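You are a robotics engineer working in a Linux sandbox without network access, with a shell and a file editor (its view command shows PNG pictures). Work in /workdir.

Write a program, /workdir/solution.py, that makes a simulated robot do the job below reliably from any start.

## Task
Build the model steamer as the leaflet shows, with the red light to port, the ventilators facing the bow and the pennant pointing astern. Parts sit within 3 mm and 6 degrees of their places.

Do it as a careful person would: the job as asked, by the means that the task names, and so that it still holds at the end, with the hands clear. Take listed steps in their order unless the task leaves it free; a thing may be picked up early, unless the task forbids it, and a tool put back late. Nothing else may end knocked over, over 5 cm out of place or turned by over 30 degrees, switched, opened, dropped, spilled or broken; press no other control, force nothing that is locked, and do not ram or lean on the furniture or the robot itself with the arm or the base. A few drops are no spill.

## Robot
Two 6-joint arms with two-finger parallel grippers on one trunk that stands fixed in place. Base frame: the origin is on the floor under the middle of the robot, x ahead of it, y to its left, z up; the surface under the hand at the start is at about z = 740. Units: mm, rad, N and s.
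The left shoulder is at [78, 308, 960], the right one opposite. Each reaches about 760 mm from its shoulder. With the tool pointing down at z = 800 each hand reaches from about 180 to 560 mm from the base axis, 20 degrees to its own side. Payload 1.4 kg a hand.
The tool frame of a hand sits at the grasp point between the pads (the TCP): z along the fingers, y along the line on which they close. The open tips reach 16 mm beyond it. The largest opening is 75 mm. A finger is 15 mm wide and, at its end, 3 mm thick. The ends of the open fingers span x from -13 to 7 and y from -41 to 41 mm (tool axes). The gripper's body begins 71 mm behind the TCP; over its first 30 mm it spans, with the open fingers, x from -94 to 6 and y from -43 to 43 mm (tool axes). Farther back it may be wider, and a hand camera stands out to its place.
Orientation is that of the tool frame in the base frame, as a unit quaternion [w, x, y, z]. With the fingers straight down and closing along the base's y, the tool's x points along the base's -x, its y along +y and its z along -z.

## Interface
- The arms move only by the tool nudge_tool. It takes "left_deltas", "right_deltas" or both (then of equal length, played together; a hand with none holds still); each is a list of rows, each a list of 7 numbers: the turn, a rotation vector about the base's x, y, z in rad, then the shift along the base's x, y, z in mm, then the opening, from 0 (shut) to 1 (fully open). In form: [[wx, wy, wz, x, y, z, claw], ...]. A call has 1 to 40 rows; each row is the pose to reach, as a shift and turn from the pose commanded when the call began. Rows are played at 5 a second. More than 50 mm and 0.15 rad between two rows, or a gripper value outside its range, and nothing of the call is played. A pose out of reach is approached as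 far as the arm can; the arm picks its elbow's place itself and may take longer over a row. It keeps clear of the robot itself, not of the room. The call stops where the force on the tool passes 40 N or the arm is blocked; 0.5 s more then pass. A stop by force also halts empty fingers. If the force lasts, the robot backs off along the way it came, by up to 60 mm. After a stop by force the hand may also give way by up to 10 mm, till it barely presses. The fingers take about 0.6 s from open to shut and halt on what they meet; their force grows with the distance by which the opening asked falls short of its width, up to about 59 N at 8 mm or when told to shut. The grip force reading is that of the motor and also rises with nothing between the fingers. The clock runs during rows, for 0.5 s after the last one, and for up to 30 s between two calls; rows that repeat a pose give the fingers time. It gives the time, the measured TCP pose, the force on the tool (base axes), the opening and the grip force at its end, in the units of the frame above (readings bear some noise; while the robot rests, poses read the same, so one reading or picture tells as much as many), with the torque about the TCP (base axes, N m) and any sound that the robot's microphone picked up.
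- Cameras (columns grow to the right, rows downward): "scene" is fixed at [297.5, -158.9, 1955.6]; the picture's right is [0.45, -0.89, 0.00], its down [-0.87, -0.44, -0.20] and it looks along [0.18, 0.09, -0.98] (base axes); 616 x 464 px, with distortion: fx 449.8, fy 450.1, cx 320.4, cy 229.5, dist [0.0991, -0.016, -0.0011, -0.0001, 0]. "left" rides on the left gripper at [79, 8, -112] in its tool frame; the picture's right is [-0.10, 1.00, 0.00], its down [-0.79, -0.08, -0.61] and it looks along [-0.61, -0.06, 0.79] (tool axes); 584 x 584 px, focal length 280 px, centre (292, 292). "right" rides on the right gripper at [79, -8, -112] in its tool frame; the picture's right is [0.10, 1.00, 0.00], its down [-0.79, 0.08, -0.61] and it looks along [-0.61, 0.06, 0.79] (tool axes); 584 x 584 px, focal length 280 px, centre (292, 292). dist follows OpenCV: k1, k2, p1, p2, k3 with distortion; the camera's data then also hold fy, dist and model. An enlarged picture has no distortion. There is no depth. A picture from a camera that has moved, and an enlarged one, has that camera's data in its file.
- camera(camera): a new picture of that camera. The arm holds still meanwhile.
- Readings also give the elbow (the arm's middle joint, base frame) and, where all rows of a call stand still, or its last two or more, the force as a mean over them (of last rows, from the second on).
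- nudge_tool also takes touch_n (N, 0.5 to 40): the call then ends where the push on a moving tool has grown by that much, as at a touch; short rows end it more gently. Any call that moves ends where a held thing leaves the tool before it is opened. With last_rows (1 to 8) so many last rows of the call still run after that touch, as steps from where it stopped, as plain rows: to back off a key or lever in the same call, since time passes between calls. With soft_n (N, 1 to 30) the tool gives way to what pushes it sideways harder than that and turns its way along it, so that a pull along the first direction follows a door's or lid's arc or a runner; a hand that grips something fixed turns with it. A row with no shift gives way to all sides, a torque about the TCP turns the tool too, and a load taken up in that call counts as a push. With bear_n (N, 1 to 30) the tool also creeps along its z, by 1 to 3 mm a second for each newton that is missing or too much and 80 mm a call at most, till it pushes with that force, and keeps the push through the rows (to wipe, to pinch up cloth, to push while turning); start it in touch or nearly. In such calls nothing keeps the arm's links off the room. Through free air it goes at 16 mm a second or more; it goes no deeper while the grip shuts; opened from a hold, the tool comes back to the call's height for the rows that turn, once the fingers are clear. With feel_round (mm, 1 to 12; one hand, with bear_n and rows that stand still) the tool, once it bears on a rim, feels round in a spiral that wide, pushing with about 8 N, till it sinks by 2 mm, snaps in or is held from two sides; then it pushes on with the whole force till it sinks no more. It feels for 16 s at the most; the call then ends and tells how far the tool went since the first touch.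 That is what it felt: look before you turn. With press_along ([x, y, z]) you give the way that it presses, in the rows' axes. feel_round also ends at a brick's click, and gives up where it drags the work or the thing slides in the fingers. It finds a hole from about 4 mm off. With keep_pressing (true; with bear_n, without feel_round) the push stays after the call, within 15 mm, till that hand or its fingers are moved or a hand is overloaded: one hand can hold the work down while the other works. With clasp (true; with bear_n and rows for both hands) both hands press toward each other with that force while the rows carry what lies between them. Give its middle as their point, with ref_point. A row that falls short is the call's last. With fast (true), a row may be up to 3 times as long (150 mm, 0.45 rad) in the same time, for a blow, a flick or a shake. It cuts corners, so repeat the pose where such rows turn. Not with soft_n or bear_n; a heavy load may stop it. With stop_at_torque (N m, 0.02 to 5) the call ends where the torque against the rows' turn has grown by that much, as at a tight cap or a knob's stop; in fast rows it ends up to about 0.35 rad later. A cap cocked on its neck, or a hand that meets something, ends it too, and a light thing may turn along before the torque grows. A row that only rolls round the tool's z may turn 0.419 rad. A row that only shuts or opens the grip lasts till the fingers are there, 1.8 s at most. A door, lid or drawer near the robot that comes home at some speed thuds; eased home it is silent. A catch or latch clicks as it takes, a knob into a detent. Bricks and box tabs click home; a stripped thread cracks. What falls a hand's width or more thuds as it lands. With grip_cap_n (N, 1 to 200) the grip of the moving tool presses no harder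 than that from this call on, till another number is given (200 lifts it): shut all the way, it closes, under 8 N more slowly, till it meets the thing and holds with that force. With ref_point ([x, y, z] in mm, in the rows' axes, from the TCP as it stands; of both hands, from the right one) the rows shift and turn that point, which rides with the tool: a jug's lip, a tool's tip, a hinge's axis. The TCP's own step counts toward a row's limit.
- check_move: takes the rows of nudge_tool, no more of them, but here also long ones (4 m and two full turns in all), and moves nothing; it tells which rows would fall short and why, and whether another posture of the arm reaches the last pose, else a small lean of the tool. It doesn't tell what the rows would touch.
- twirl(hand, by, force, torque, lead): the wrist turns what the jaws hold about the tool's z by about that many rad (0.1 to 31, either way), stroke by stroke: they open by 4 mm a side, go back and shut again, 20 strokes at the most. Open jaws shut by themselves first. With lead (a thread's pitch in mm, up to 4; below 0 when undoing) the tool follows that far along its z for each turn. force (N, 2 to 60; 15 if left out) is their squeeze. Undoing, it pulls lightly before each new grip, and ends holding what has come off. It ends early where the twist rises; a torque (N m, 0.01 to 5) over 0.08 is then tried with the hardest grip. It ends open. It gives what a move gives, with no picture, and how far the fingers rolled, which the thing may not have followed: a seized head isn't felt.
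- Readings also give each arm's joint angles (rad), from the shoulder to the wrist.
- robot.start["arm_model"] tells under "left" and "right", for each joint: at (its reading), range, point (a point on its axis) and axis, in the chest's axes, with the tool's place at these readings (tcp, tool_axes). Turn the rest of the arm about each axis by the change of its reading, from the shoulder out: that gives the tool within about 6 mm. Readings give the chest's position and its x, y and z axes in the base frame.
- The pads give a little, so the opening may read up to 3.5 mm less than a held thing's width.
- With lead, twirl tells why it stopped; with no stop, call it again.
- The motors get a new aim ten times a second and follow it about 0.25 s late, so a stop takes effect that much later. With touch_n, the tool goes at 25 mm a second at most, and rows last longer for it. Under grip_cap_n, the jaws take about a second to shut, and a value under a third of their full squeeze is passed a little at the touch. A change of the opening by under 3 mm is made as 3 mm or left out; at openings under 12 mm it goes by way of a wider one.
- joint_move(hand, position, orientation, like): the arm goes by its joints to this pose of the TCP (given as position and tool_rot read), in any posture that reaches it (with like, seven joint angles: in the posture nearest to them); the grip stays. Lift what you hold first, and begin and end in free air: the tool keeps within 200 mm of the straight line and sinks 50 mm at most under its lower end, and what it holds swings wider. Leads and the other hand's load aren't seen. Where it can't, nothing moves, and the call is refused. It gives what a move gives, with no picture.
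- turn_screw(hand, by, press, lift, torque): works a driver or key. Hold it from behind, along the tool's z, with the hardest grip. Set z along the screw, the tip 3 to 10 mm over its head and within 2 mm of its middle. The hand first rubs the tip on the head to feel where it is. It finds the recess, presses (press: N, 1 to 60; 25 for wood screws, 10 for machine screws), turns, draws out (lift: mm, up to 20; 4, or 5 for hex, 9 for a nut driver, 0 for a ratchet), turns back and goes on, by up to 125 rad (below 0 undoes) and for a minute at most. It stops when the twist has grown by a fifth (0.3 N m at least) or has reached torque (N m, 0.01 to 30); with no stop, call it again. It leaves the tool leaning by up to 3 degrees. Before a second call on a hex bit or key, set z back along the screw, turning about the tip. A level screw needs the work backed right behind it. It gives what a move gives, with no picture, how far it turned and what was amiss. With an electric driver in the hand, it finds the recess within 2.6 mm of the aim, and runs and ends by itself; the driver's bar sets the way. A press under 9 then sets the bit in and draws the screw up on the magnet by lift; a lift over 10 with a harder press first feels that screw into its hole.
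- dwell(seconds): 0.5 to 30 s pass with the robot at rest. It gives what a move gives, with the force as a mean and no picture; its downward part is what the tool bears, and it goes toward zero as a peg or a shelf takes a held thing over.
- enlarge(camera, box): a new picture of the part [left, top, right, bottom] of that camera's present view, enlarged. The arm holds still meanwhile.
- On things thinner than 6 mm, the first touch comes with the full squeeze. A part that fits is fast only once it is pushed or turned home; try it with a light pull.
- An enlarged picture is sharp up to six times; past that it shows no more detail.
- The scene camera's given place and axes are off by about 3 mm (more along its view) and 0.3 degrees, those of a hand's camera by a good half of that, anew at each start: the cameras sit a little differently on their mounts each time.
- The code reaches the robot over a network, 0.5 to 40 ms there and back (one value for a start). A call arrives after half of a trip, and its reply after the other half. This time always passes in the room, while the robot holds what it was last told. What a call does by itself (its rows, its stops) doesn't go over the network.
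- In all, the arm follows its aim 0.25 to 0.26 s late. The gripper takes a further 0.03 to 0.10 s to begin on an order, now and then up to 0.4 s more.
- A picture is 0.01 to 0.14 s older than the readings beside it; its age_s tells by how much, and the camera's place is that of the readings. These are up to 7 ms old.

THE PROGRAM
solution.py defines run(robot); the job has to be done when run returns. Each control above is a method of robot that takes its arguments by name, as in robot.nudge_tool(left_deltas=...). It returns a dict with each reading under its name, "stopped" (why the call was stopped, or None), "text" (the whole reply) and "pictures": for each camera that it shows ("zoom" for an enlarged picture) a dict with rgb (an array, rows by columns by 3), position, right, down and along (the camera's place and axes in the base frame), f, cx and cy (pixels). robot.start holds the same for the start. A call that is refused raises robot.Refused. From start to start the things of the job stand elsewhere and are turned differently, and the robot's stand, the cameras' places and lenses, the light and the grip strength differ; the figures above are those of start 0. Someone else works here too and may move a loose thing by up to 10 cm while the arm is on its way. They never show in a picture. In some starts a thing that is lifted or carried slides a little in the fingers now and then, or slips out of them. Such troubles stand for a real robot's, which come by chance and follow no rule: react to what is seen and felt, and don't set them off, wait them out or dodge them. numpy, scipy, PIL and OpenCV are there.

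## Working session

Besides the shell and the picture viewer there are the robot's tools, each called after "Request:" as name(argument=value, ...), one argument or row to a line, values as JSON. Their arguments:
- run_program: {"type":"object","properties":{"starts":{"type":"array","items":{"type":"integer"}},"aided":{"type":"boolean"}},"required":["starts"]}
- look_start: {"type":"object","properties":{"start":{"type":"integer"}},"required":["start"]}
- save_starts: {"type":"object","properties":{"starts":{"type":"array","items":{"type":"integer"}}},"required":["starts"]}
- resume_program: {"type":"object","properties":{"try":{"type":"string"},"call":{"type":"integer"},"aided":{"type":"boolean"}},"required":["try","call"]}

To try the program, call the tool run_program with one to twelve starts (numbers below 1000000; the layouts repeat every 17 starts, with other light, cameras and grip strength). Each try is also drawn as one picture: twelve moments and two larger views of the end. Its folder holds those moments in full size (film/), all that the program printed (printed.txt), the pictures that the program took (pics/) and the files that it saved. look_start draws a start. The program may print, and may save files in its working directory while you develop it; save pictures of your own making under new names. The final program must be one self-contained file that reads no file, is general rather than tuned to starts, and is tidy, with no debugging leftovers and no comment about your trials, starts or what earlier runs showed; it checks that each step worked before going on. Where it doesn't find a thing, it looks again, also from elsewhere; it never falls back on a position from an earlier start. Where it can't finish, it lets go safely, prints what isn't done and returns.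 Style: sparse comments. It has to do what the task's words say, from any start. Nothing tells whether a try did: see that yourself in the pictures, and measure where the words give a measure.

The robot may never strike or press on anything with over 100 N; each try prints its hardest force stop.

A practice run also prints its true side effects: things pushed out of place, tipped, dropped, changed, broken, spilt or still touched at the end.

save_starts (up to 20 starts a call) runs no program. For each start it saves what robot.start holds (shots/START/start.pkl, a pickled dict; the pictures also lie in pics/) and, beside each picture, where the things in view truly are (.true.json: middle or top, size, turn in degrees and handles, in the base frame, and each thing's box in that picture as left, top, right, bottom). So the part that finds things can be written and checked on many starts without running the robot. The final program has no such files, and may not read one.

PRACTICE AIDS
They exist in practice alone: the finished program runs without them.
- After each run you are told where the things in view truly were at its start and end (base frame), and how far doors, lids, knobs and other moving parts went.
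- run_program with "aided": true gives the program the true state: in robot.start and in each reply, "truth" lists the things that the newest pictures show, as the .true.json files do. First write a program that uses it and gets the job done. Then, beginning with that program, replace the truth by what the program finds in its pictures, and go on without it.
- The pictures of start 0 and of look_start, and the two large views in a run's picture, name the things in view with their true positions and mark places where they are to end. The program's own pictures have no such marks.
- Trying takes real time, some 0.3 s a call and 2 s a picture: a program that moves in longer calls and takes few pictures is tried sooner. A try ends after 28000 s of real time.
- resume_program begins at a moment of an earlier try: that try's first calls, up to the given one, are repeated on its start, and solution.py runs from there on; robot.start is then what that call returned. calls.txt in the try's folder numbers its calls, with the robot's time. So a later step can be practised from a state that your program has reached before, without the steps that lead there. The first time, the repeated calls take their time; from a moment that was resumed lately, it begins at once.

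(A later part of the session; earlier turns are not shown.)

```bash
cd /workdir && cat src/k_act.py
```

```text
# ---------------------------------------------------------------- taking and setting a part


def look(site, arm, point, radius):
    """A close picture of a point, after a wide one unless the arm has stood still since it found itself."""
    if arm.oriented:
        return [arm.zoom(point, radius)]
    pics = [arm.shoot(), arm.zoom(point, radius)]
    orient(site, arm, pics)
    return pics


def carrier_fit(site, arm, pic, carrier, point):
    """Fits what carries a part to a picture; gives the fit, if it is good, and the carrier's own doubt."""
    shape, T = carrier
    own = (vague(0.1, 0.2) if shape is site.slipway else vague(1, (2, 2, 0.4)) if shape is site.kinds['foremast'].shape
           else vague((0.3, 0.3, 1), (0.5, 0.5, 0.25)))
    fit = sight(arm, [pic], [carrier], point, own, [body for body in site.blockers() if body[0] is not shape], 2.5)
    mark('carrier', hand=arm.hand, support=fit.support, count=fit.count, x=motion(fit.move, point))  #D
    return fit if fit.support > 0.3 and fit.count > 20 else None, own


def look_by(site, arm, carrier, point, radius):
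    """A close picture in which the carrier shows where it is believed to be; an empty list if it does not show."""
    stale, pic = arm.oriented, look(site, arm, point, radius)[-1]
    fit, _ = carrier_fit(site, arm, pic, carrier, point)
    if fit:
        pic.T = inv(fit.move) @ pic.T
    elif stale:
        arm.oriented = False
        return look_by(site, arm, carrier, point, radius)
    return [pic] if fit or arm.oriented else []


def at_rest(kind, T, ground):
    """The nearest pose in which the part lies flat on the ground, if there is one."""
    ups = np.vstack([kind.same[:, :3, :3] @ rest[2, :3] for rest in kind.rests]) @ T[:3, :3].T
    up = ups[ups[:, 2].argmax()]
    turn = rotmat(unit(np.cross(up, UP)) * math.acos(min(1.0, up[2])))
    flat = laid(kind, (turn @ T[:3, :3])[None], apply(T, kind.shape.centre)[:2], ground)[0]
    return flat if up[2] > 0.9 and abs(apply(flat - T, kind.shape.centre)[2]) < 8 else None


def stances(site, part, T, ground):
    """Ways in which a part near a pose can really stand: the pose, a pivot, the doubt about that, and how likely it is."""
    middle, flat = apply(T, part.shape.centre), at_rest(part.kind, T, ground)
    found = [(T, middle, vague(4, 2.5), -0.08 if uneven(part.kind, T, ground) else -0.22)]
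    if flat is not None:
        found.append((flat, middle, vague((0.2, 0.2, 6), (2.5, 2.5, 0.2)), 0.0))
    for socket, lead, owner in site.sockets(part.name):
        if norm((socket - T)[:3, 3]) < 12 and T[2, 2] > 0.9:
            pivot = socket[:3, 3] + UP * lead / 2
            found.append((pose(socket[:3, 3], rz(yaw_of(T))), pivot, vague((1, 1, 6), (0.4, 0.4, 0.3)), 0.03))
            if part.name == 'flagstaff' != owner:
                lean = leaning_in(socket, math.atan2(T[1, 2], T[0, 2]))
                leant = lean @ pose(socket[:3, 3], rz(yaw_of(inv(lean) @ T)))
                found.append((leant, pivot, vague((1.5, 1.5, 10), (0.8, 0.8, 0.4), leant[:3, :3]), 0.05))
    return found


def refit(site, arm, pics, part):
    """Finds a loose part afresh near where it was; if it is not there, it is struck off."""
    site.parts.remove(part)
    ground, views = site.room(surveyed=True), [View(site, pic) for pic in (pics[-1], *part.witness)]
    middle, eye, blockers = part.middle(), pics[-1].T[:3, 3], site.blockers()
    for view in views:
        view.cover([(p.shape, p.T) for p in site.lying()])
    upright = standing(site, views, part.name, part.T[:3, 3])
    starts = [part.T, *upright, *guesses(site, views, part.kind, middle, middle - eye, ground)]
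    best = max(refined(site, views, part.name, starts), key=lambda find: (find.sure, find.score))
    found = min(best.T @ part.kind.same, key=lambda T: norm(T[:3, :3] - part.T[:3, :3]))
    options = [(T, pivot, own, bonus + extra) for near, extra in [(part.T, 0.04)] + [(found, 0.0)] * bool(best.sure) + [(T, 0.0) for T in upright if part.kind.spins]
               for T, pivot, own, bonus in stances(site, part, near, ground)]
    fits = [sight(arm, pics + part.witness, [(part.shape, T)], pivot, own, blockers, 2.5, **ONE_PART) for T, pivot, own, _ in options]
    most = max(1, *[fit.count for fit in fits])
    fit, (T, pivot, own, _) = max(zip(fits, options), key=lambda both: both[0].support * (both[0].count / most) ** 0.3 + both[1][3])
    mark('refit', name=part.name, sure=best.sure, fits=[(f.support, f.count, o[3]) for f, o in zip(fits, options)], support=fit.support)  #D
    if fit.support < (0.4 if best.sure else 0.55) or fit.count < 15:
        note('  refit', best.sure, round(fit.support, 2), fit.count)  #D
        site.strike_off(part)
        raise Trouble(f'the {part.name} is not where it was')
    part.T = accept(arm, pics, fit, pivot, own) @ T
    site.parts.append(part)


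def spin_of(part, T, pivot):
    """A degree's turn about the part's own axis, if it can turn so on its seat and that shows."""
    return np.r_[T[:3, 2], np.cross(T[:3, 2], pivot - T[:3, 3])] * DEG * part.kind.spins


def held_fits(site, arm, pics):
    """Fits of the held part to its own hand's pictures, the likeliest first; each says how unlikely its slide is."""
    part, hand = arm.held, arm.pose()
    T, R, pivot = hand @ arm.grip, hand[:3, :3], apply(hand, (0, 0, 8))
    axes, blockers = np.kron(np.eye(2), R), site.blockers([part])
    down, pitch, roll = np.r_[0, 0, 0, unit(R[:, 1] * R[2, 1] - UP)], np.r_[R[:, 1], 0, 0, 0] * DEG, np.r_[R[:, 2], 0, 0, 0] * DEG
    spin = spin_of(part, T, pivot)
    firm = axes @ arm.grip_doubt @ axes.T + vague(0.5, 0.25) + np.outer(spin, spin)
    slid = firm + vague((2, 5, 2), (1.5, 0.3, 1.5), R) + 9 * np.outer(down, down) + 100 * np.outer(spin, spin)
    astray = firm + vague((15, 25, 15), (7, 1, 7), R)
    turn = min(6, 3 / norm(apply(T, part.shape.points) - pivot, axis=1).max() / DEG)

    def fitted(doubt, odds, start, reach=2.0):
        fit = align(pics, [(part.shape, T)], pivot, np.linalg.inv(doubt), blockers, reach, start, **ONE_PART)
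        x = motion(fit.move, pivot)
        fit.cost, fit.doubt = odds + x @ np.linalg.solve(doubt, x) / 2, axes.T @ np.linalg.solve(np.eye(6) + doubt @ fit.info, doubt) @ axes
        fit.odds = odds  #D
        return fit
    starts = [*[k * down for k in (-3, 0, 3, 7)], *[k * turn * pitch for k in (-2, -1, 1, 2)], *[k * spin for k in (-24, -10, 10, 24) if spin.any()]]
    fits = [fitted(firm, 0, None), *[fitted(slid, 3, start) for start in starts]]
    most = max(fit.count for fit in fits)
    if max(fit.support for fit in fits) < 0.55 and fits[0].count > 50:
        starts = [a * pitch + k * down for a in (-45, -30, -18, -9, 0, 9, 18, 30, 45) for k in (-6, 0, 6, 12)]
        starts += [a * pitch + b * roll for a in (-15, 0, 15) for b in (-35, -18, 18, 35)]
        fits += [fitted(astray, 6, start, 3.0) for start in starts]
    for fit in fits:
        fit.score = 30 * fit.support * min(1, fit.count / max(most, 60)) ** 0.5 * min(1, fits[0].count / 100) - fit.cost
    return sorted(fits, key=lambda fit: -fit.score), fits[0]


def fit_from_aside(site, arm, T, pics):
    """Corrects by the other hand's picture what a held part's own camera sees badly: its distance, pitch and spin."""
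    part, hand = arm.held, arm.pose()
    pivot, bodies, blockers = apply(hand, (0, 0, 8)), [(part.shape, T)], site.blockers([part])
    ways = np.array([np.r_[0, 0, 0, unit(pivot - arm.camera()[:3, 3])], np.r_[hand[:3, 1], 0, 0, 0] * DEG, spin_of(part, T, pivot)])

    def fitted(doubts, odds, start):
        prior = np.linalg.inv(vague(0.5, 0.4) + ways.T @ np.diag(np.square(doubts)) @ ways)
        fit = align(pics, bodies, pivot, prior, blockers, 1.8, start, **ONE_PART)
        fit.cost = odds + motion(fit.move, pivot) @ prior @ motion(fit.move, pivot) / 2
        return fit
    fits = [fitted((2, 1.5, 3), 0, k * ways[0]) for k in (0, -2.5, 2.5, -5, 5)]
    if part.name in RACK_HOLES or part.kind.spins:
        grid = itertools.product(range(-9, 10), np.arange(-21, 22, 1.5), range(-40, 41, 8) if part.kind.spins else [0])
        starts = best_moves(pics[0], bodies, pivot, blockers, np.array(list(grid)) @ ways, 12, 7)
        fits += [fitted((4, 8, 16), 2.5, start) for start in starts]
    for fit in fits:
        fit.score = 30 * fit.support * min(1, fit.count / max(fits[0].count, 1)) ** 0.5 - fit.cost
    return max(fits, key=lambda fit: fit.score)


def find_held(site, arm, pics, aside=()):
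    """Measures how the held part sits in the fingers; it is taken to have slid only where the pictures clearly say so."""
    T = arm.pose() @ arm.grip
    fits, firm = held_fits(site, arm, pics)
    fit, side = fits[0], None
    if aside:
        some = [firm] if fit is firm and fit.support > 0.55 else [firm, *[other for other in fits[:5] if other is not firm]]
        sides = [fit_from_aside(site, arm, other.move @ T, aside) for other in some]
        weight = min(1, sides[0].count / 80)
        fit, side = max(zip(some, sides), key=lambda both: both[0].score + weight * both[1].score * min(1, both[1].count / max(sides[0].count, 1)))
        mark('aside', name=arm.held.name, support=side.support, count=side.count, x=motion(side.move, T[:3, 3]), overruled=fit is not fits[0])  #D
    confirmed = side is not None and side.support > 0.45 and side.count > 15
    x = motion(fit.move, apply(arm.pose(), (0, 0, 8))); R = arm.pose()[:3, :3]  #D
    mark('held', name=arm.held.name, support=fit.support, count=fit.count, x=np.r_[R.T @ x[:3] / DEG, R.T @ x[3:]], odds=fit.odds, first=firm.support)  #D
    if fit.support < 0.33 and fit.count > 30 and not confirmed:
        note('  held?', round(fit.support, 2), fit.count)  #D
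        return False
    arm.held.T = (side.move if confirmed else np.eye(4)) @ fit.move @ T
    arm.grip, arm.grip_doubt = inv(arm.pose()) @ arm.held.T, fit.doubt
    return True


def tolerance(turn, shift, R=np.eye(3)):
    """Scales an error so that these degrees and mm along the axes R count as one."""
    return np.kron(np.eye(2), R.T) / np.r_[np.broadcast_to(turn, 3) * DEG, np.broadcast_to(shift, 3)][:, None]


def exceeds(A, B, degrees, mm):
    change = gap(A, B)
    return norm(change[:3]) > degrees * DEG or norm(change[3:]) > mm


def let_go(arm, opening):
    if arm.held:
        arm.held.T, arm.held.refusals, arm.held = arm.pose() @ arm.grip, 0, None
    arm.play([arm.aim], opening)
    arm.glide(arm.pose() @ pose((0, 0, -BACK)))


def lift(site, arm, rise):
    """Lifts the part just gripped and looks at it; one that jams in a deep hole is not pulled hard."""
    start, shape = arm.pose(), arm.held.shape
    if rise > 20:
        arm.glide(shifted(start, UP * 20))
        if (arm.pose() - start)[2, 3] < 6:
            return False
    arm.glide(shifted(start, UP * (rise + HOVER)))
    middle = apply(arm.pose() @ arm.grip, shape.centre)
    return find_held(site, arm, [arm.shoot(), arm.zoom(middle, max(30, shape.radius))]) or rise >= 5


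def pick(site, move, step):
    """Takes the part, unless a close look shows that it lies otherwise than planned, or is home already."""
    arm, part = move.arm, move.part
    planned, rise = move.start.T @ move.grasp, move.start.station.lead
    site.travel(arm, arm.solve(planned @ pose((0, 0, -BACK))), site.room(), move.start.opening)
    refit(site, arm, look(site, arm, part.middle(), max(40, 1.15 * part.shape.radius)), part)
    truth(site, part, 'lying')  #D
    if home_already(site, arm, part, step):
        return
    T = part.T @ move.start.turn @ move.grasp
    slack = np.clip(move.start.free / 2, 2.5, 6) * (1 + part.changes / 2)
    if exceeds(planned, T, 1.5 * slack, slack) or leeway(arm.solve(T)) < 0:
        note('  changed', gap(planned, T) / (DEG, DEG, DEG, 1, 1, 1))  #D
        part.changes += 1
        return
    part.changes, part.witness, spare = 0, [], (move.start.opening - move.width) / 2
    site.handled.add(part.name)
    for back, within in ((24, (3, min(spare / 2, 2.5), 6)), (0, (1.8, min(spare / 1.5, 2.5), 1.8))):
        arm.glide(T @ pose((0, 0, -back)))
        arm.trim(np.eye(4), T @ pose((0, 0, -back)), tolerance(2.5, within, T[:3, :3]), 6)
    if move.width < 12 and part.T[2, 2] < 0.5:
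        over = apply(arm.pose(), site.hand.corners(arm.width))[:, 2].min() - apply(part.T, part.shape.points)[:, 2].min()
        arm.follow([arm.lowered(np.clip(over + 1, 0.1, 4))], 2.5, free=False)
    off = gap(np.eye(4), inv(T) @ arm.pose())
    if norm(off[3:]) > 5:
        let_go(arm, None)
        raise Trouble(f'the fingers did not get round the {part.name}')
    leaning = abs(move.grasp[2, 1]) > 0.08 and abs(T[2, 1]) > 0.08
    arm.play([arm.aim], 0, grip_cap_n=30 if leaning else 200)
    mark('pick', name=part.name, off=np.r_[off[:3] / DEG, off[3:]], width=arm.width, expected=move.width, lean=T[2, 1])  #D
    if arm.width < max(2.5, 0.6 * move.width - 2) or arm.width > move.width + 5:
        note('  width', arm.width)  #D
        let_go(arm, move.start.opening)
        raise Trouble(f'the {part.name} is not between the fingers')
    off = gap(np.eye(4), inv(T) @ arm.pose()) * (0, 1, 0, 1, 0, 1)
    part.T = part.T @ move.start.turn
    arm.held, arm.grip = part, inv(move.grasp @ pose(off[3:], rotmat(off[:3])))
    arm.grip_doubt, before = vague((1.5, 2.5, 1.5), (1.2, 0.5, 1.2)), arm.pose()
    arm.grasp = move.grasp
    if not lift(site, arm, rise):
        arm.follow([arm.solve(before)], 8.0, free=False)
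        let_go(arm, move.start.opening)
        raise Trouble(f'the {part.name} sticks, or cannot be made out in the fingers')


def aim_at(site, arm, station, goal):
    """Looks at the held part and at what is to carry it; gives the part's goal as now seen."""
    part = arm.held
    foot = apply(arm.pose(), arm.grip[:3, 3])
    top = min(part.shape.high[2], 80 if part.name in RACK_HOLES else 45)
    radius = max(38, norm(part.shape.high[:2]) + 12, (norm(foot - goal[:3, 3]) + top) / 2 + 8)
    middle = (goal[:3, 3] + foot + top * UP) / 2
    pics = look(site, arm, middle, radius)
    if not station.lead:
        find_held(site, arm, pics)
        return goal
    shape, T = site.carrier(station.step) if station.step is not None else (site.slipway, site.ship)
    entry = goal[:3, 3] + UP * station.lead
    fit, own = carrier_fit(site, arm, pics[-1], (shape, T), entry)
    if not fit and not arm.oriented:
        raise Trouble('the ship cannot be made out')
    move = accept(arm, pics, fit, entry, own) if fit else np.eye(4)
    if not find_held(site, arm, pics, look_by(site, arm.mate.onlooker(), (shape, move @ T), middle, min(radius, 60))):
        raise Trouble(f'the {part.name} cannot be made out in the fingers')
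    return pose(goal[:3, 3] + apply(move, entry) - entry, move[:3, :3] @ goal[:3, :3])


class Search:
    """Where the seat may really lie, about the place where it was seen."""

    def __init__(self, ray):
        self.spots = np.mgrid[-6:6.1:0.5, -6:6.1:0.5].reshape(2, -1).T
        along = self.spots @ ray
        self.chance = (1 + (along / 2.2) ** 2 + ((self.spots ** 2).sum(1) - along ** 2) / 1.7 ** 2) ** -2.5
        self.catch = np.exp(-(norm(self.spots[:, None] - self.spots, axis=2) / 1.7) ** 2)

    def best(self):
        return np.r_[self.spots[(self.catch @ self.chance).argmax()], 0]

    def missed(self, spot):
        self.chance *= 1 - 0.8 * np.exp(-(norm(self.spots - spot, axis=1) / 1.4) ** 4)


def insert(site, move, planned):
    """Brings the held part onto its pegs or into its hole; where it rests on them, it lifts and tries beside."""
    arm, kind, station = move.arm, move.part.kind, move.goal.station
    lead, grip, goal, search = station.lead, arm.grip, planned, None
    spin = 20 if kind.round else 50 / kind.pegs_apart if kind.pegs_apart else 1.5
    yielding = lead >= 20 and not kind.pegs_apart

    def foot():
        return apply(arm.pose(), arm.grip[:3, 3])

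    def height():
        return foot()[2] - goal[2, 3]

    def entered(depth, within):
        return height() < lead - depth and norm((foot() - goal[:3, 3])[:2]) < within
    for attempt in range(10):
        if attempt % 3 == 0 or exceeds(grip, arm.grip, 4, 5):
            arm.glide(shifted(goal, UP * (lead + 9)) @ inv(arm.grip))
            goal = aim_at(site, arm, station, planned)
        if exceeds(grip, arm.grip, 7, 9):
            arm.glide(shifted(arm.pose(), UP * HOVER))
            return False
        search = search or Search(unit((goal - arm.camera())[:2, 3]))
        if height() < lead + 3:
            arm.follow([arm.lowered(height() - lead - 8)], 4.0)
        slope = arm.jacobian(foot())[3:, 1]
        slope /= slope[2]
        within = tolerance((2, 2, spin), (0.7, 0.7, 4))
        within[3:5, 5] = -slope[:2] / 0.7
        n = site.robot.n  #D
        arm.trim(arm.grip, shifted(goal, UP * (lead - 1) + slope * 9 + search.best()), within, 8)
        landing = (foot() - goal[:3, 3] - slope * (height() - lead + 1))[:2]
        e0, n = gap(goal, arm.pose() @ arm.grip), site.robot.n - n  #D
        truth(site, move.part, 'hover', arm)  #D
        arm.press(arm.lowered(height() - lead + 7), foot(), 2.0, 1.6 if attempt else 0.8)
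        e1 = gap(goal, arm.pose() @ arm.grip)  #D
        mark('peck', name=move.part.name, step=station.step, attempt=attempt, lead=lead, aside=search.best(), landing=landing, e0=e0, e1=e1, trims=n, q=arm.q, goal=goal)  #D
        note(f'  peck {attempt} n{n} lead {lead} land', landing.round(1), 'rot', (e0[:3] / DEG).round(1), f'h {e0[5]:.0f} ->', e1[3:].round(1))  #D
        if entered(2.5, 7 if yielding else 5) or yielding and entered(9, 14):
            x, y = goal[:2, 3] + landing if yielding else foot()[:2]
            for _ in range(2 + int(lead / 20)):
                q = arm.solve(pose((x, y, goal[2, 3] + max(station.drop - 1, height() - 15)), goal[:3, :3]) @ inv(arm.grip))
                if height() > station.drop + 3 and leeway(q) > -4:
                    arm.press(q, foot(), 1.5, 0.8)
            e3 = gap(goal, arm.pose() @ arm.grip)  #D
            deep = yielding and height() < lead - 9
            goal = aim_at(site, arm, station, planned)
            note(f'  in drop {station.drop} h {e3[5]:.1f} seen', (gap(goal, arm.pose() @ arm.grip) / (DEG, DEG, DEG, 1, 1, 1)).round(1))  #D
            if entered(9, 11) if deep else entered(3.6, 3) and tilt_of(arm.pose() @ arm.grip) < 12 * DEG:
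                return True
            arm.glide(shifted(arm.pose(), UP * (lead + 9 - height())))
        search.missed(landing)
    move.part.refusals += 1
    raise Trouble(f'the {move.part.name} does not go home')


def fit_to_seat(site, pics, part, T, lead):
    """Fits a part from beginnings on its seat T, raised, leaning and turned."""
    foot, blockers = T[:3, 3], site.blockers([part])
    prior = spread((1.5, 1.5, 1.5 if part.kind.pegs_apart else 8), (0.8, 0.8, 3))
    starts = [np.zeros(6), *[np.r_[0, 0, 0, UP * h] for h in (3, min(6, lead), min(12, lead))]]
    starts += [np.r_[UP * a * DEG, 0, 0, 0] for a in (-120, -65, -30, -12, 12, 30, 65, 120, 175) if part.kind.spins]
    starts += [np.r_[rz(a * DEG)[0] * 1.7 * DEG, 0, 0, 0] for a in range(0, 360, 60) if part.name in RACK_HOLES]
    starts += [motion(part.T @ inv(T), foot)] * part.kind.spins
    fits = [align(pics, [(part.shape, T)], foot, prior, blockers, 2.0, start, **ONE_PART) for start in starts]
    return max(fits, key=lambda fit: fit.support * fit.count ** 0.25 * (1.06 if fit is fits[0] else 1))


def measure(site, arm, part, step):
    """Fits a part to its seat in a picture from each hand; gives the seat, the fit, how far off it is, and the pictures."""
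    T = min(site.seat(step) @ part.kind.same, key=lambda T: norm(T[:3, :3] - part.T[:3, :3]))
    middle = apply(T, part.shape.centre)
    pics = [pic for eye in (arm, arm.mate.onlooker()) for pic in look_by(site, eye, site.carrier(step), middle, max(38, 1.1 * part.shape.radius))]
    if not pics:
        raise Trouble('the ship cannot be made out')
    fit = fit_to_seat(site, pics + part.witness, part, T, LEAFLET[step][4])
    off = motion(fit.move, T[:3, 3])
    mark('seated', name=part.name, step=step, support=fit.support, count=fit.count, off=off, cams=[pic.T for pic in pics], T=T)  #D
    note(f'  seated {part.name} sup {fit.support:.2f} n {fit.count} v{len(pics)}', (off / (DEG, DEG, DEG, 1, 1, 1)).round(1))  #D
    return T, fit, max(norm(off[3:]) / 2.3, norm(off[:2]) / (4.5 * DEG), abs(off[2]) / (4 * DEG) * (not part.kind.round)), pics


def seated(site, arm, part, step):
    """Tells whether a part is seen home on its seat and turned the right way, and notes that."""
    T, fit, off, _ = measure(site, arm, part, step)
    clear = fit.support > 0.36 and fit.count > 15
    part.T, part.step = (T, step) if clear and off < 1 else (fit.move @ T if clear else part.T, None)
    part.witness *= part.step is None
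    note('  NOT home') if part.step is None else 0  #D
    return part.step is not None


def home_already(site, arm, part, step):
    near = part.name == LEAFLET[step][0] and not exceeds(part.T, site.seat(step), 25 if part.kind.spins else 360, 3)
    return near and seated(site, arm, part, step)


def look_down(site, part, step):
    """Finds the flagstaff from above, where its lean and its pennant show best, and keeps that picture for the pick."""
    arm, room = min(site.arms, key=lambda arm: norm(part.middle() - arm.foot[:3, 3])), site.room()
    site.park(arm.mate, WATCHING)
    site.travel(arm, site.viewpoint(arm, part.middle(), 180, room, 10), room)
    pics = look(site, arm, part.middle(), 70)
    refit(site, arm, pics, part)
    note('  from above', apply(inv(site.ship), part.T[:3, 3]), f'lean {tilt_of(part.T) / DEG:.0f} yaw {yaw_of(inv(site.ship) @ part.T) / DEG:.0f}', site.robot.n)  #D
    if not home_already(site, arm, part, step):
        part.witness = pics[-1:] * arm.oriented


def place(site, move):
    """Carries the held part to the move's goal and leaves it there, unless it has slid and needs a new plan."""
    arm, part, station = move.arm, move.part, move.goal.station
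    planned, grip = move.goal.T @ move.grasp @ arm.grip, arm.grip
    site.travel(arm, arm.solve(shifted(planned, UP * (station.lead + HOVER)) @ inv(arm.grip)), site.room())
    goal = aim_at(site, arm, station, planned)
    if exceeds(grip, arm.grip, 3, 3.5):
        note('  slid', gap(grip, arm.grip) / (DEG, DEG, DEG, 1, 1, 1))  #D
        return
    if not station.lead:
        arm.glide(shifted(goal, UP * 5) @ inv(arm.grip))
        arm.trim(arm.grip, shifted(goal, UP * 5), tolerance((2, 2, 5), (3, 3, 2.5)), 4)
        arm.follow([arm.lowered(gap(goal, arm.pose() @ arm.grip)[5] + 2.5)], 2.5, free=False)
    elif not insert(site, move, planned):
        return
    let_go(arm, move.goal.opening)
    if station.step is None:
        site.stopovers[part.name] += 1
        part.T = shifted(station.after.T @ move.goal.turn, (part.T - goal)[:3, 3] * (1, 1, 0) * (not station.lead))
    else:
        part.T = move.goal.T
        if part.name != 'flagstaff':
            seated(site, arm, part, station.step)
        truth(site, part, 'placed')  #D
```

```bash
cd /workdir && cat src/l_job.py src/h_find.py
```

```text
# ---------------------------------------------------------------- the job


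def scene_views(site):
    """Views of the fixed camera with the arms where they hide least; the first call also finds the ship."""
    eye, table = site.overviews[0].T[:3, 3], np.mgrid[280:720:20.0, -560:560:20.0, 770:771].reshape(3, -1).T
    for arm in site.arms:
        options = [(swing, *ASIDE[1:]) for swing in (65, 78, 45, 25, 5)]
        site.park(arm, max(options, key=lambda angles: unhidden(eye, table, arm.links(arm.posture(angles))).sum()))
    whole = site.overview(site.robot.camera(camera='scene')['pictures']['scene'])
    if site.ship is None:
        site.overviews.append(whole)
        ship, camera, support = find_ship(site, site.overviews)
        note('ship', ship[:3, 3], round(yaw_of(ship) / DEG, 1), round(support, 2))  #D
        if support < 0.2:
            raise Trouble('the hull is not in sight')
        site.ship, site.scene = ship, camera @ inv(whole.T)
    whole.T, pics = site.scene @ whole.T, []
    for X in (-380, -20, 340):
        uv = whole.project(apply(site.ship, box(X - 200, X + 200, -300, 200, 0, 30)))[0]
        half = np.minimum(0.44 * (np.ptp(uv, axis=0) / whole.size).max(), 0.5) * whole.size
        centre = np.clip((uv.min(0) + uv.max(0)) / 2, half, whole.size - half)
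        reply = site.robot.enlarge(camera='scene', box=[int(v) for v in (*(centre - half), *(centre + half))])
        pics.append(site.overview(reply['pictures']['zoom']))
    fit = align(pics, [(shape, T) for shape, T in site.fixtures()], site.ship[:3, 3], spread(1, 8), [(site.belly, site.ship, 0.0)], 6)
    site.scene = inv(fit.move) @ site.scene if fit.support > 0.3 else site.scene
    for pic in pics:
        pic.T = site.scene @ pic.T
    return [View(site, pic) for pic in pics]


def hand_views(site, arm, place, distance, tilt, turn, wanted=()):
    """Views of a hand's camera over a place, and a close one of the wanted points."""
    room = site.room()
    try:
        site.travel(arm, site.viewpoint(arm, place, distance, room, tilt, turn * arm.side, wanted), room, OPEN)
    except (Trouble, site.robot.Refused):
        return []
    pics = [arm.shoot(), *[arm.enlarge(np.array([u, 0.25]) * arm.size, arm.size / 4) for u in (0.27, 0.73)]]
    if not arm.fingers_found:
        arm.fingers_found = find_fingers(site, arm, [pics[0], arm.zoom(arm.pose()[:3, 3], 52)])
        for pic in pics:
            arm.mount_picture(pic)
    orient(site, arm, pics)
    pics += [arm.zoom(wanted.mean(0), 70)] if len(wanted) else []
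    return [View(site, pic) for pic in pics]


def missing(site):
    names = [row[0] for row in LEAFLET]
    for part in site.parts:
        names.remove(part.name)
    return names


def survey(site):
    """Looks over the whole table, by turns from two sets of places, and finds the loose parts anew."""
    site.surveys += 1
    views = scene_views(site)
    spots = [((-110, -170, 0), 380, 0, 0), ((-380, -190, 0), 380, 0, 0), ((-370, 60, 0), 380, 15, 0), ((-60, 0, 85), 300, 45, 25)]
    if site.surveys % 2 == 0:
        spots = [((-60, -210, 0), 300, 15, -30), ((-270, -220, 0), 300, 10, 30), ((-460, -150, 0), 300, 10, -30),
                 ((-330, 90, 0), 320, 30, -30), ((-480, 70, 0), 320, 25, 20), ((-110, 30, 85), 300, 20, 0)]
    for arm in site.arms:
        site.park(arm.mate)
        for (X, Y, Z), distance, tilt, turn in spots:
            views += hand_views(site, arm, apply(site.ship, (X * arm.side, Y, Z)), distance, tilt, turn)
    site.former, site.mislaid = [part for part in site.parts if part.step is None], []
    site.parts = [part for part in site.parts if part.step is not None]
    doubtful = discover(site, views, missing(site))
    for part in site.former + [Part(find.name, site.kinds[find.name], find.T) for find in doubtful if site.surveys > 1]:
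        taken = [p.middle() for p in site.parts] + site.struck.get(part.name, []) * (part not in site.former)
        if part.name in missing(site) and all(norm(part.middle() - place) > 15 for place in taken):
            site.parts.append(part)
            note('  kept', part.name, part in site.former, part.middle())  #D
    site.surveyed, site.former = True, []
    note('survey: missing', missing(site)); survey_truth(site)  #D


def look_around(site, name, place):
    """Looks for a missing part near a place, from several sides; most of all where the view has been blocked so far."""
    ground, views, count = site.room(), [], missing(site).count(name)
    arm, target = site.arms[0 if place[1] > 0 else 1], np.r_[place[:2], np.clip(place[2] - 20, MAT_TOP, MAT_TOP + 120)]
    spots = place + np.random.default_rng(0).normal(0, 14, (80, 3))
    spots[:, 2] = ground.heights.ravel()[ground.cells(spots)] + 6
    spots = spots[np.argsort(np.abs(spots[:, 2] - place[2]))[:40]]
    for arm, distance, tilt, turn in ((arm, 330, 10, 0), (arm, 280, 30, 35), (arm, 280, 30, -35), (arm.mate, 380, 30, 0)):
        if missing(site).count(name) >= max(count, 1):
            seen = sum(unhidden(view.pic.T[:3, 3], spots, site.blockers()) for view in views) + np.zeros(len(spots))
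            site.park(arm.mate)
            views += hand_views(site, arm, target, distance, tilt, turn, spots[seen <= np.median(seen)])
            discover(site, views, [name])
    note('look_around: missing', missing(site))  #D


def search(site):
    """Looks for parts where they went missing, else everywhere."""
    if site.mislaid and len(site.struck[site.mislaid[-1][0]]) % 4:
        look_around(site, *site.mislaid.pop())
    elif site.surveys < 8:
        survey(site)


def steady(site):
    """After a trouble: notes a part that has left the fingers, and lifts one that is still held."""
    for arm in site.arms:
        part = arm.held
        if part:
            part.T, part.refusals = arm.pose() @ arm.grip, part.refusals + 1
            with contextlib.suppress(Trouble, site.robot.Refused):
                arm.play([arm.aim] * 3, 0)
                arm.glide(shifted(arm.pose(), UP * (lead_of(site, part) + 10)))
            if arm.width < 2.5:
                site.strike_off(part)
                arm.held = None


def attempt(site, action, *arguments):
    """Tells whether an action went through."""
    try:
        action(site, *arguments)
        return True
    except (Trouble, site.robot.Refused, ValueError) as trouble:
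        note('TROUBLE', site.robot.n, trouble if not isinstance(trouble, ValueError) else traceback.format_exc())  #D
        steady(site)
        return False


def next_move(site, step):
    """The cheapest first move of a step, or one that clears the way for it."""
    parts = [part for part in site.parts if part.name == LEAFLET[step][0] and part.step is None]
    moves = [move for move in (plan(site, part, step) for part in parts) if move]
    if moves:
        return min(moves, key=lambda move: move.cost)
    for part in parts:
        others = [p for p in site.parts if p.step is None and p is not part]
        for other in sorted(others, key=lambda p: norm(p.middle() - part.middle()) - p.shape.radius)[:3]:
            move = norm(other.middle() - part.middle()) < other.shape.radius + 110 and plan_aside(site, other, part.middle())
            if move:
                return move
    return next(filter(None, (plan_aside(site, part, part.middle()) for part in parts)), None)


def next_move_in_hand(site, arm, step, move):
    """The move for a held part: the one begun if it still does, else a new way to its seat, else one to set it down."""
    part = arm.held
    move = move and part.refusals < 2 and revised(site, move)
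    if not move:
        site.failed[part.name].append(arm.grasp)
    wanted = step is not None and part.name == LEAFLET[step][0] and part.refusals < 2
    return move or wanted and plan(site, part, step) or plan_aside(site, part)


def carry_out(site, move, step):
    site.park(move.arm.mate, WATCHING)
    note('STEP', step, 'n', site.robot.n, 'hold' if move.arm.held else 'pick', describe(site, move))  #D
    place(site, move) if move.arm.held else pick(site, move, step)


def done(site, step):
    return any(part.step == step for part in site.parts)


def do_step(site, step):
    """Tries until the step's part is seen on its seat."""
    name, move, unplanned = LEAFLET[step][0], None, 0
    site.stopovers[name], site.failed[name] = 0, []
    for _ in range(30):
        holder = next((arm for arm in site.arms if arm.held), None)
        for part in [] if holder else site.parts[:]:
            if part.name == name == 'flagstaff' and part.step is None and not part.witness:
                attempt(site, look_down, part, step)
        loose = [part for part in site.parts if part.name == name and part.step is None]
        if done(site, step) or unplanned > 2:
            break
        if not holder and not loose:
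            attempt(site, search)
            continue
        move = next_move_in_hand(site, holder, step, move) if holder else next_move(site, step)
        if move is None:
            note('NO PLAN', name)  #D
            unplanned += 1
            for part in [] if holder else loose:
                site.strike_off(part)
        elif not attempt(site, carry_out, move, step) and not holder:
            site.failed[move.part.name].append(move.grasp)


def inspect(site, arm):
    """Looks over one half of the steamer; a part that is not on its seat counts as loose again."""
    room = site.room()
    site.park(arm.mate, WATCHING)
    site.travel(arm, site.viewpoint(arm, apply(site.ship, (-70 * arm.side, 0, 130)), 260, room, 25), room, OPEN)
    for part in site.parts:
        mine = (site.ship[1, 3] - part.T[1, 3]) * arm.side < 0
        if mine and part.step and all(row[1] != part.name for row in LEAFLET):
            T, fit, off, pics = measure(site, arm, part, part.step)
            if fit.count > 30 and (fit.support < 0.4 or off > 1.3):
                note('INSPECT: off', part.name)  #D
                part.T, part.step, part.witness = fit.move @ T if fit.support > 0.5 else T, None, pics


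def build(site):
    """Takes the leaflet's stages in their order, and none before the last one is whole."""
    for stage in STAGES:
        for step in 2 * stage:
            do_step(site, step)
        if not all(done(site, step) for step in stage):
            return


def clear_hands(site):
    for arm in site.arms:
        for _ in range(6):
            move = arm.held and plan_aside(site, arm.held)
            if move:
                attempt(site, place, move)
        attempt(site, Site.park, arm)


def undone(site):
    return [row[0] for step, row in enumerate(LEAFLET) if not done(site, step)]


def run(robot):
    site = Site(robot)
    if any(attempt(site, survey) for _ in range(3)):
        for _ in range(3):
            build(site)
            for arm in [] if any(arm.held for arm in site.arms) else site.arms:
                attempt(site, inspect, arm)
            if not undone(site):
                break
        clear_hands(site)
    print('Not in place: ' + ', '.join(undone(site)) if undone(site) else 'The steamer is built.')


# ---------------------------------------------------------------- finding the ship and the parts


def level(T, z):
    return pose((*T[:2, 3], z), rz(yaw_of(T)))


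def find_ship(site, pics):
    """The ship's pose from the green board in pictures of the scene camera, and that camera's true pose."""
    x, y = np.mgrid[100:1100:3.0, -800:800:3.0]
    green = np.zeros(x.shape, np.uint8)
    for pic in pics:
        uv = pic.project(np.dstack([x, y, np.full_like(x, MAT_TOP)]))[0]
        r, g, b = (pic.sample(uv) * pic.inside(uv)[..., None]).transpose(2, 0, 1)
        green |= cv2.morphologyEx(((g > 1.17 * r + 2) & (g > 1.03 * b)).astype(np.uint8), cv2.MORPH_OPEN, np.ones((4, 4)))
    size = (round((MAT[1] - MAT[0]) / 3), round((MAT[3] - MAT[2]) / 3))
    guesses = []
    for angle in range(0, 180, 2):
        turn = cv2.getRotationMatrix2D((x.shape[1] / 2, x.shape[0] / 2), angle, 1) + [[0, 0, 50], [0, 0, 150]]
        turned = cv2.warpAffine(green.astype(np.float32), turn, (x.shape[1] + 100, x.shape[0] + 300))
        score = sum(cv2.boxFilter(turned, -1, (size[0] + k, size[1] + k), normalize=False) for k in (-6, -3, 0))
        _, most, _, at = cv2.minMaxLoc(score)
        column, row = cv2.invertAffineTransform(turn) @ (*at, 1)
        guesses.append((most, pose((100 + 3 * row, -800 + 3 * column, MAT_TOP), rz((90 - angle) * DEG))))
    middle = max(guesses, key=lambda guess: guess[0])[1]
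    fits = []
    for turn, shift in itertools.product((0, math.pi), (0, -15, 15)):
        T = middle @ pose(R=rz(turn)) @ pose((shift, -(MAT[2] + MAT[3]) / 2, 0))
        fit = align(pics, [(site.slipway, T)], T[:3, 3], spread((0.3, 0.3, 3), (15, 15, 5)), [(site.belly, T, 0.0)], 20)
        fits.append((fit.support, fit.move @ T))
    support, seen = max(fits, key=lambda fit: fit[0])
    ship = level(seen, MAT_TOP)
    return ship, ship @ inv(seen) @ pics[0].T, support


def view_centre(site, pic):
    """The point of the ship or the table that the middle of a picture shows."""
    ray, eye = unit(pic.rays(pic.size * (0.5, 0.35))), pic.T[:3, 3]
    return eye + ray * np.clip((eye[2] - MAT_TOP - 40) / max(-ray[2], 0.1), 100, 500)


def sight(arm, pics, bodies, pivot, own, blockers, reach=3.0, start=None, **care):
    """Fits bodies, themselves doubtful by own, to an arm's pictures."""
    return align(pics, bodies, pivot, np.linalg.inv(arm.doubt(pivot) + own), blockers, reach, start, **care)


def accept(arm, pics, fit, pivot, own):
    """Shares out a fitted motion between the arm's belief and the bodies; gives the bodies' share."""
    doubt, before = arm.doubt(pivot), arm.camera()
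    share = doubt @ np.linalg.solve(doubt + own, motion(fit.move, pivot))
    arm.learn(inv(twist(share, pivot)) @ before, pivot, np.linalg.solve(np.eye(6) + fit.info @ own, fit.info))
    for pic in pics:
        arm.mount_picture(pic)
    return arm.camera() @ inv(before) @ fit.move


def vague(turn, shift, R=np.eye(3)):
    return np.linalg.inv(spread(turn, shift, R))


def hunt(arm, pic, bodies, pivot, own, blockers):
    """Fits bodies to a picture from many beginnings."""
    doubt, wrist, rng = arm.doubt(pivot), apply(arm.pose(), -WRIST_TO_TCP), np.random.default_rng(0)

    def best_of(starts, *others):
        fits = [sight(arm, [pic], bodies, pivot, own, blockers, 14 * norm(pivot - pic.T[:3, 3]) / pic.f, x) for x in starts]
        return max([*fits, *others], key=lambda fit: fit.support * fit.count ** 0.25)
    steps = np.linspace(-1, 1, 15) * min(12 * DEG, 2.5 * math.sqrt(np.trace(doubt[:3, :3])))
    turns = np.array(list(itertools.product(steps, steps, steps, [0], [0], [0])))
    fit = best_of([None, *[motion(twist(x, wrist), pivot) for x in best_moves(pic, bodies, wrist, blockers, turns, 18)]])
    for tries in range(10):
        if fit.support < 0.62 or not tries:
            scatter = np.linalg.solve(np.eye(6) + doubt @ fit.info / 1500, doubt)
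            fit = best_of(rng.multivariate_normal(motion(fit.move, pivot), (scatter + scatter.T) / 2, 4), fit)
    return fit


def convincing(fit):
    """The support that a fit needs where it goes against what was believed."""
    return np.interp(fit.count, (300, 1000), (0.55, 0.42))


def orient(site, arm, pics):
    """Tells the arm where it is from the ship in its pictures, the widest first."""
    pivot, own = view_centre(site, pics[0]), vague(0.05, 0.15)
    bodies, blockers = site.fixtures(), site.blockers(fixtures=False)
    pixel = norm(pivot - pics[0].T[:3, 3]) / pics[0].f

    def fitted(lost):
        fit = (hunt(arm, pics[0], bodies, pivot, own, blockers) if lost
               else sight(arm, pics[:1], bodies, pivot, own, blockers, 12 * pixel))
        fit = sight(arm, pics, bodies, pivot, own, blockers, 3 * pixel, motion(fit.move, pivot))
        x = motion(fit.move, pivot)
        return fit, x @ np.linalg.solve(arm.doubt(pivot) + own, x)
    fit, surprise = fitted(np.trace(arm.doubt(pivot)[:3, :3]) > (1.2 * DEG) ** 2)
    if fit.count > 40 and (fit.support < 0.5 or surprise > 30):
        kept = arm.cov
        arm.cov = kept + np.diag(np.r_[arm.DOUBT[:15] ** 2 / 6, np.zeros(15)])
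        again = fitted(True)
        note('  lost?', round(fit.support, 2), round(surprise), round(again[0].support, 2))  #D
        if again[0].support > max(convincing(again[0]), fit.support + (0.06 if surprise < 25 else -0.02)):
            fit, surprise = again
        else:
            arm.cov = kept
    good = fit.count > 40 and fit.support > (0.35 if surprise < 25 else convincing(fit))
    mark('orient', support=fit.support, count=fit.count, surprise=surprise, good=good)  #D
    note('  orient', round(fit.support, 2), fit.count, round(surprise), good) if surprise > 25 or not good and fit.count > 40 else 0  #D
    if good:
        accept(arm, pics, fit, pivot, own)
    arm.oriented = good


def find_fingers(site, arm, pics):
    """Tells the arm how its camera sits, from the open fingers in its pictures."""
    T = arm.pose()
    bodies = [(blade, T @ pose((-0.9, side * (arm.width / 2 + 0.2), -0.6))) for blade, side in zip(site.hand.blades, (1, -1))]
    prior = np.linalg.inv(arm.doubt(T[:3, 3], False))
    for pic in pics:
        pic.hand = []
    fit = align(pics[:1], bodies, T[:3, 3], prior, reach=4.5)
    fit = align(pics, bodies, T[:3, 3], prior, reach=1.2, start=motion(fit.move, T[:3, 3]))
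    if fit.support > 0.3:
        info = np.linalg.solve(np.eye(6) + fit.info @ vague(0.4, 0.3), fit.info)
        arm.learn(inv(fit.move) @ pics[0].T, T[:3, 3], info, False)
    for pic in pics:
        arm.mount_picture(pic)
    note('fingers', arm.hand, round(fit.support, 2), arm.error[arm.MOUNT][3:])  #D
    return fit.support > 0.3
```

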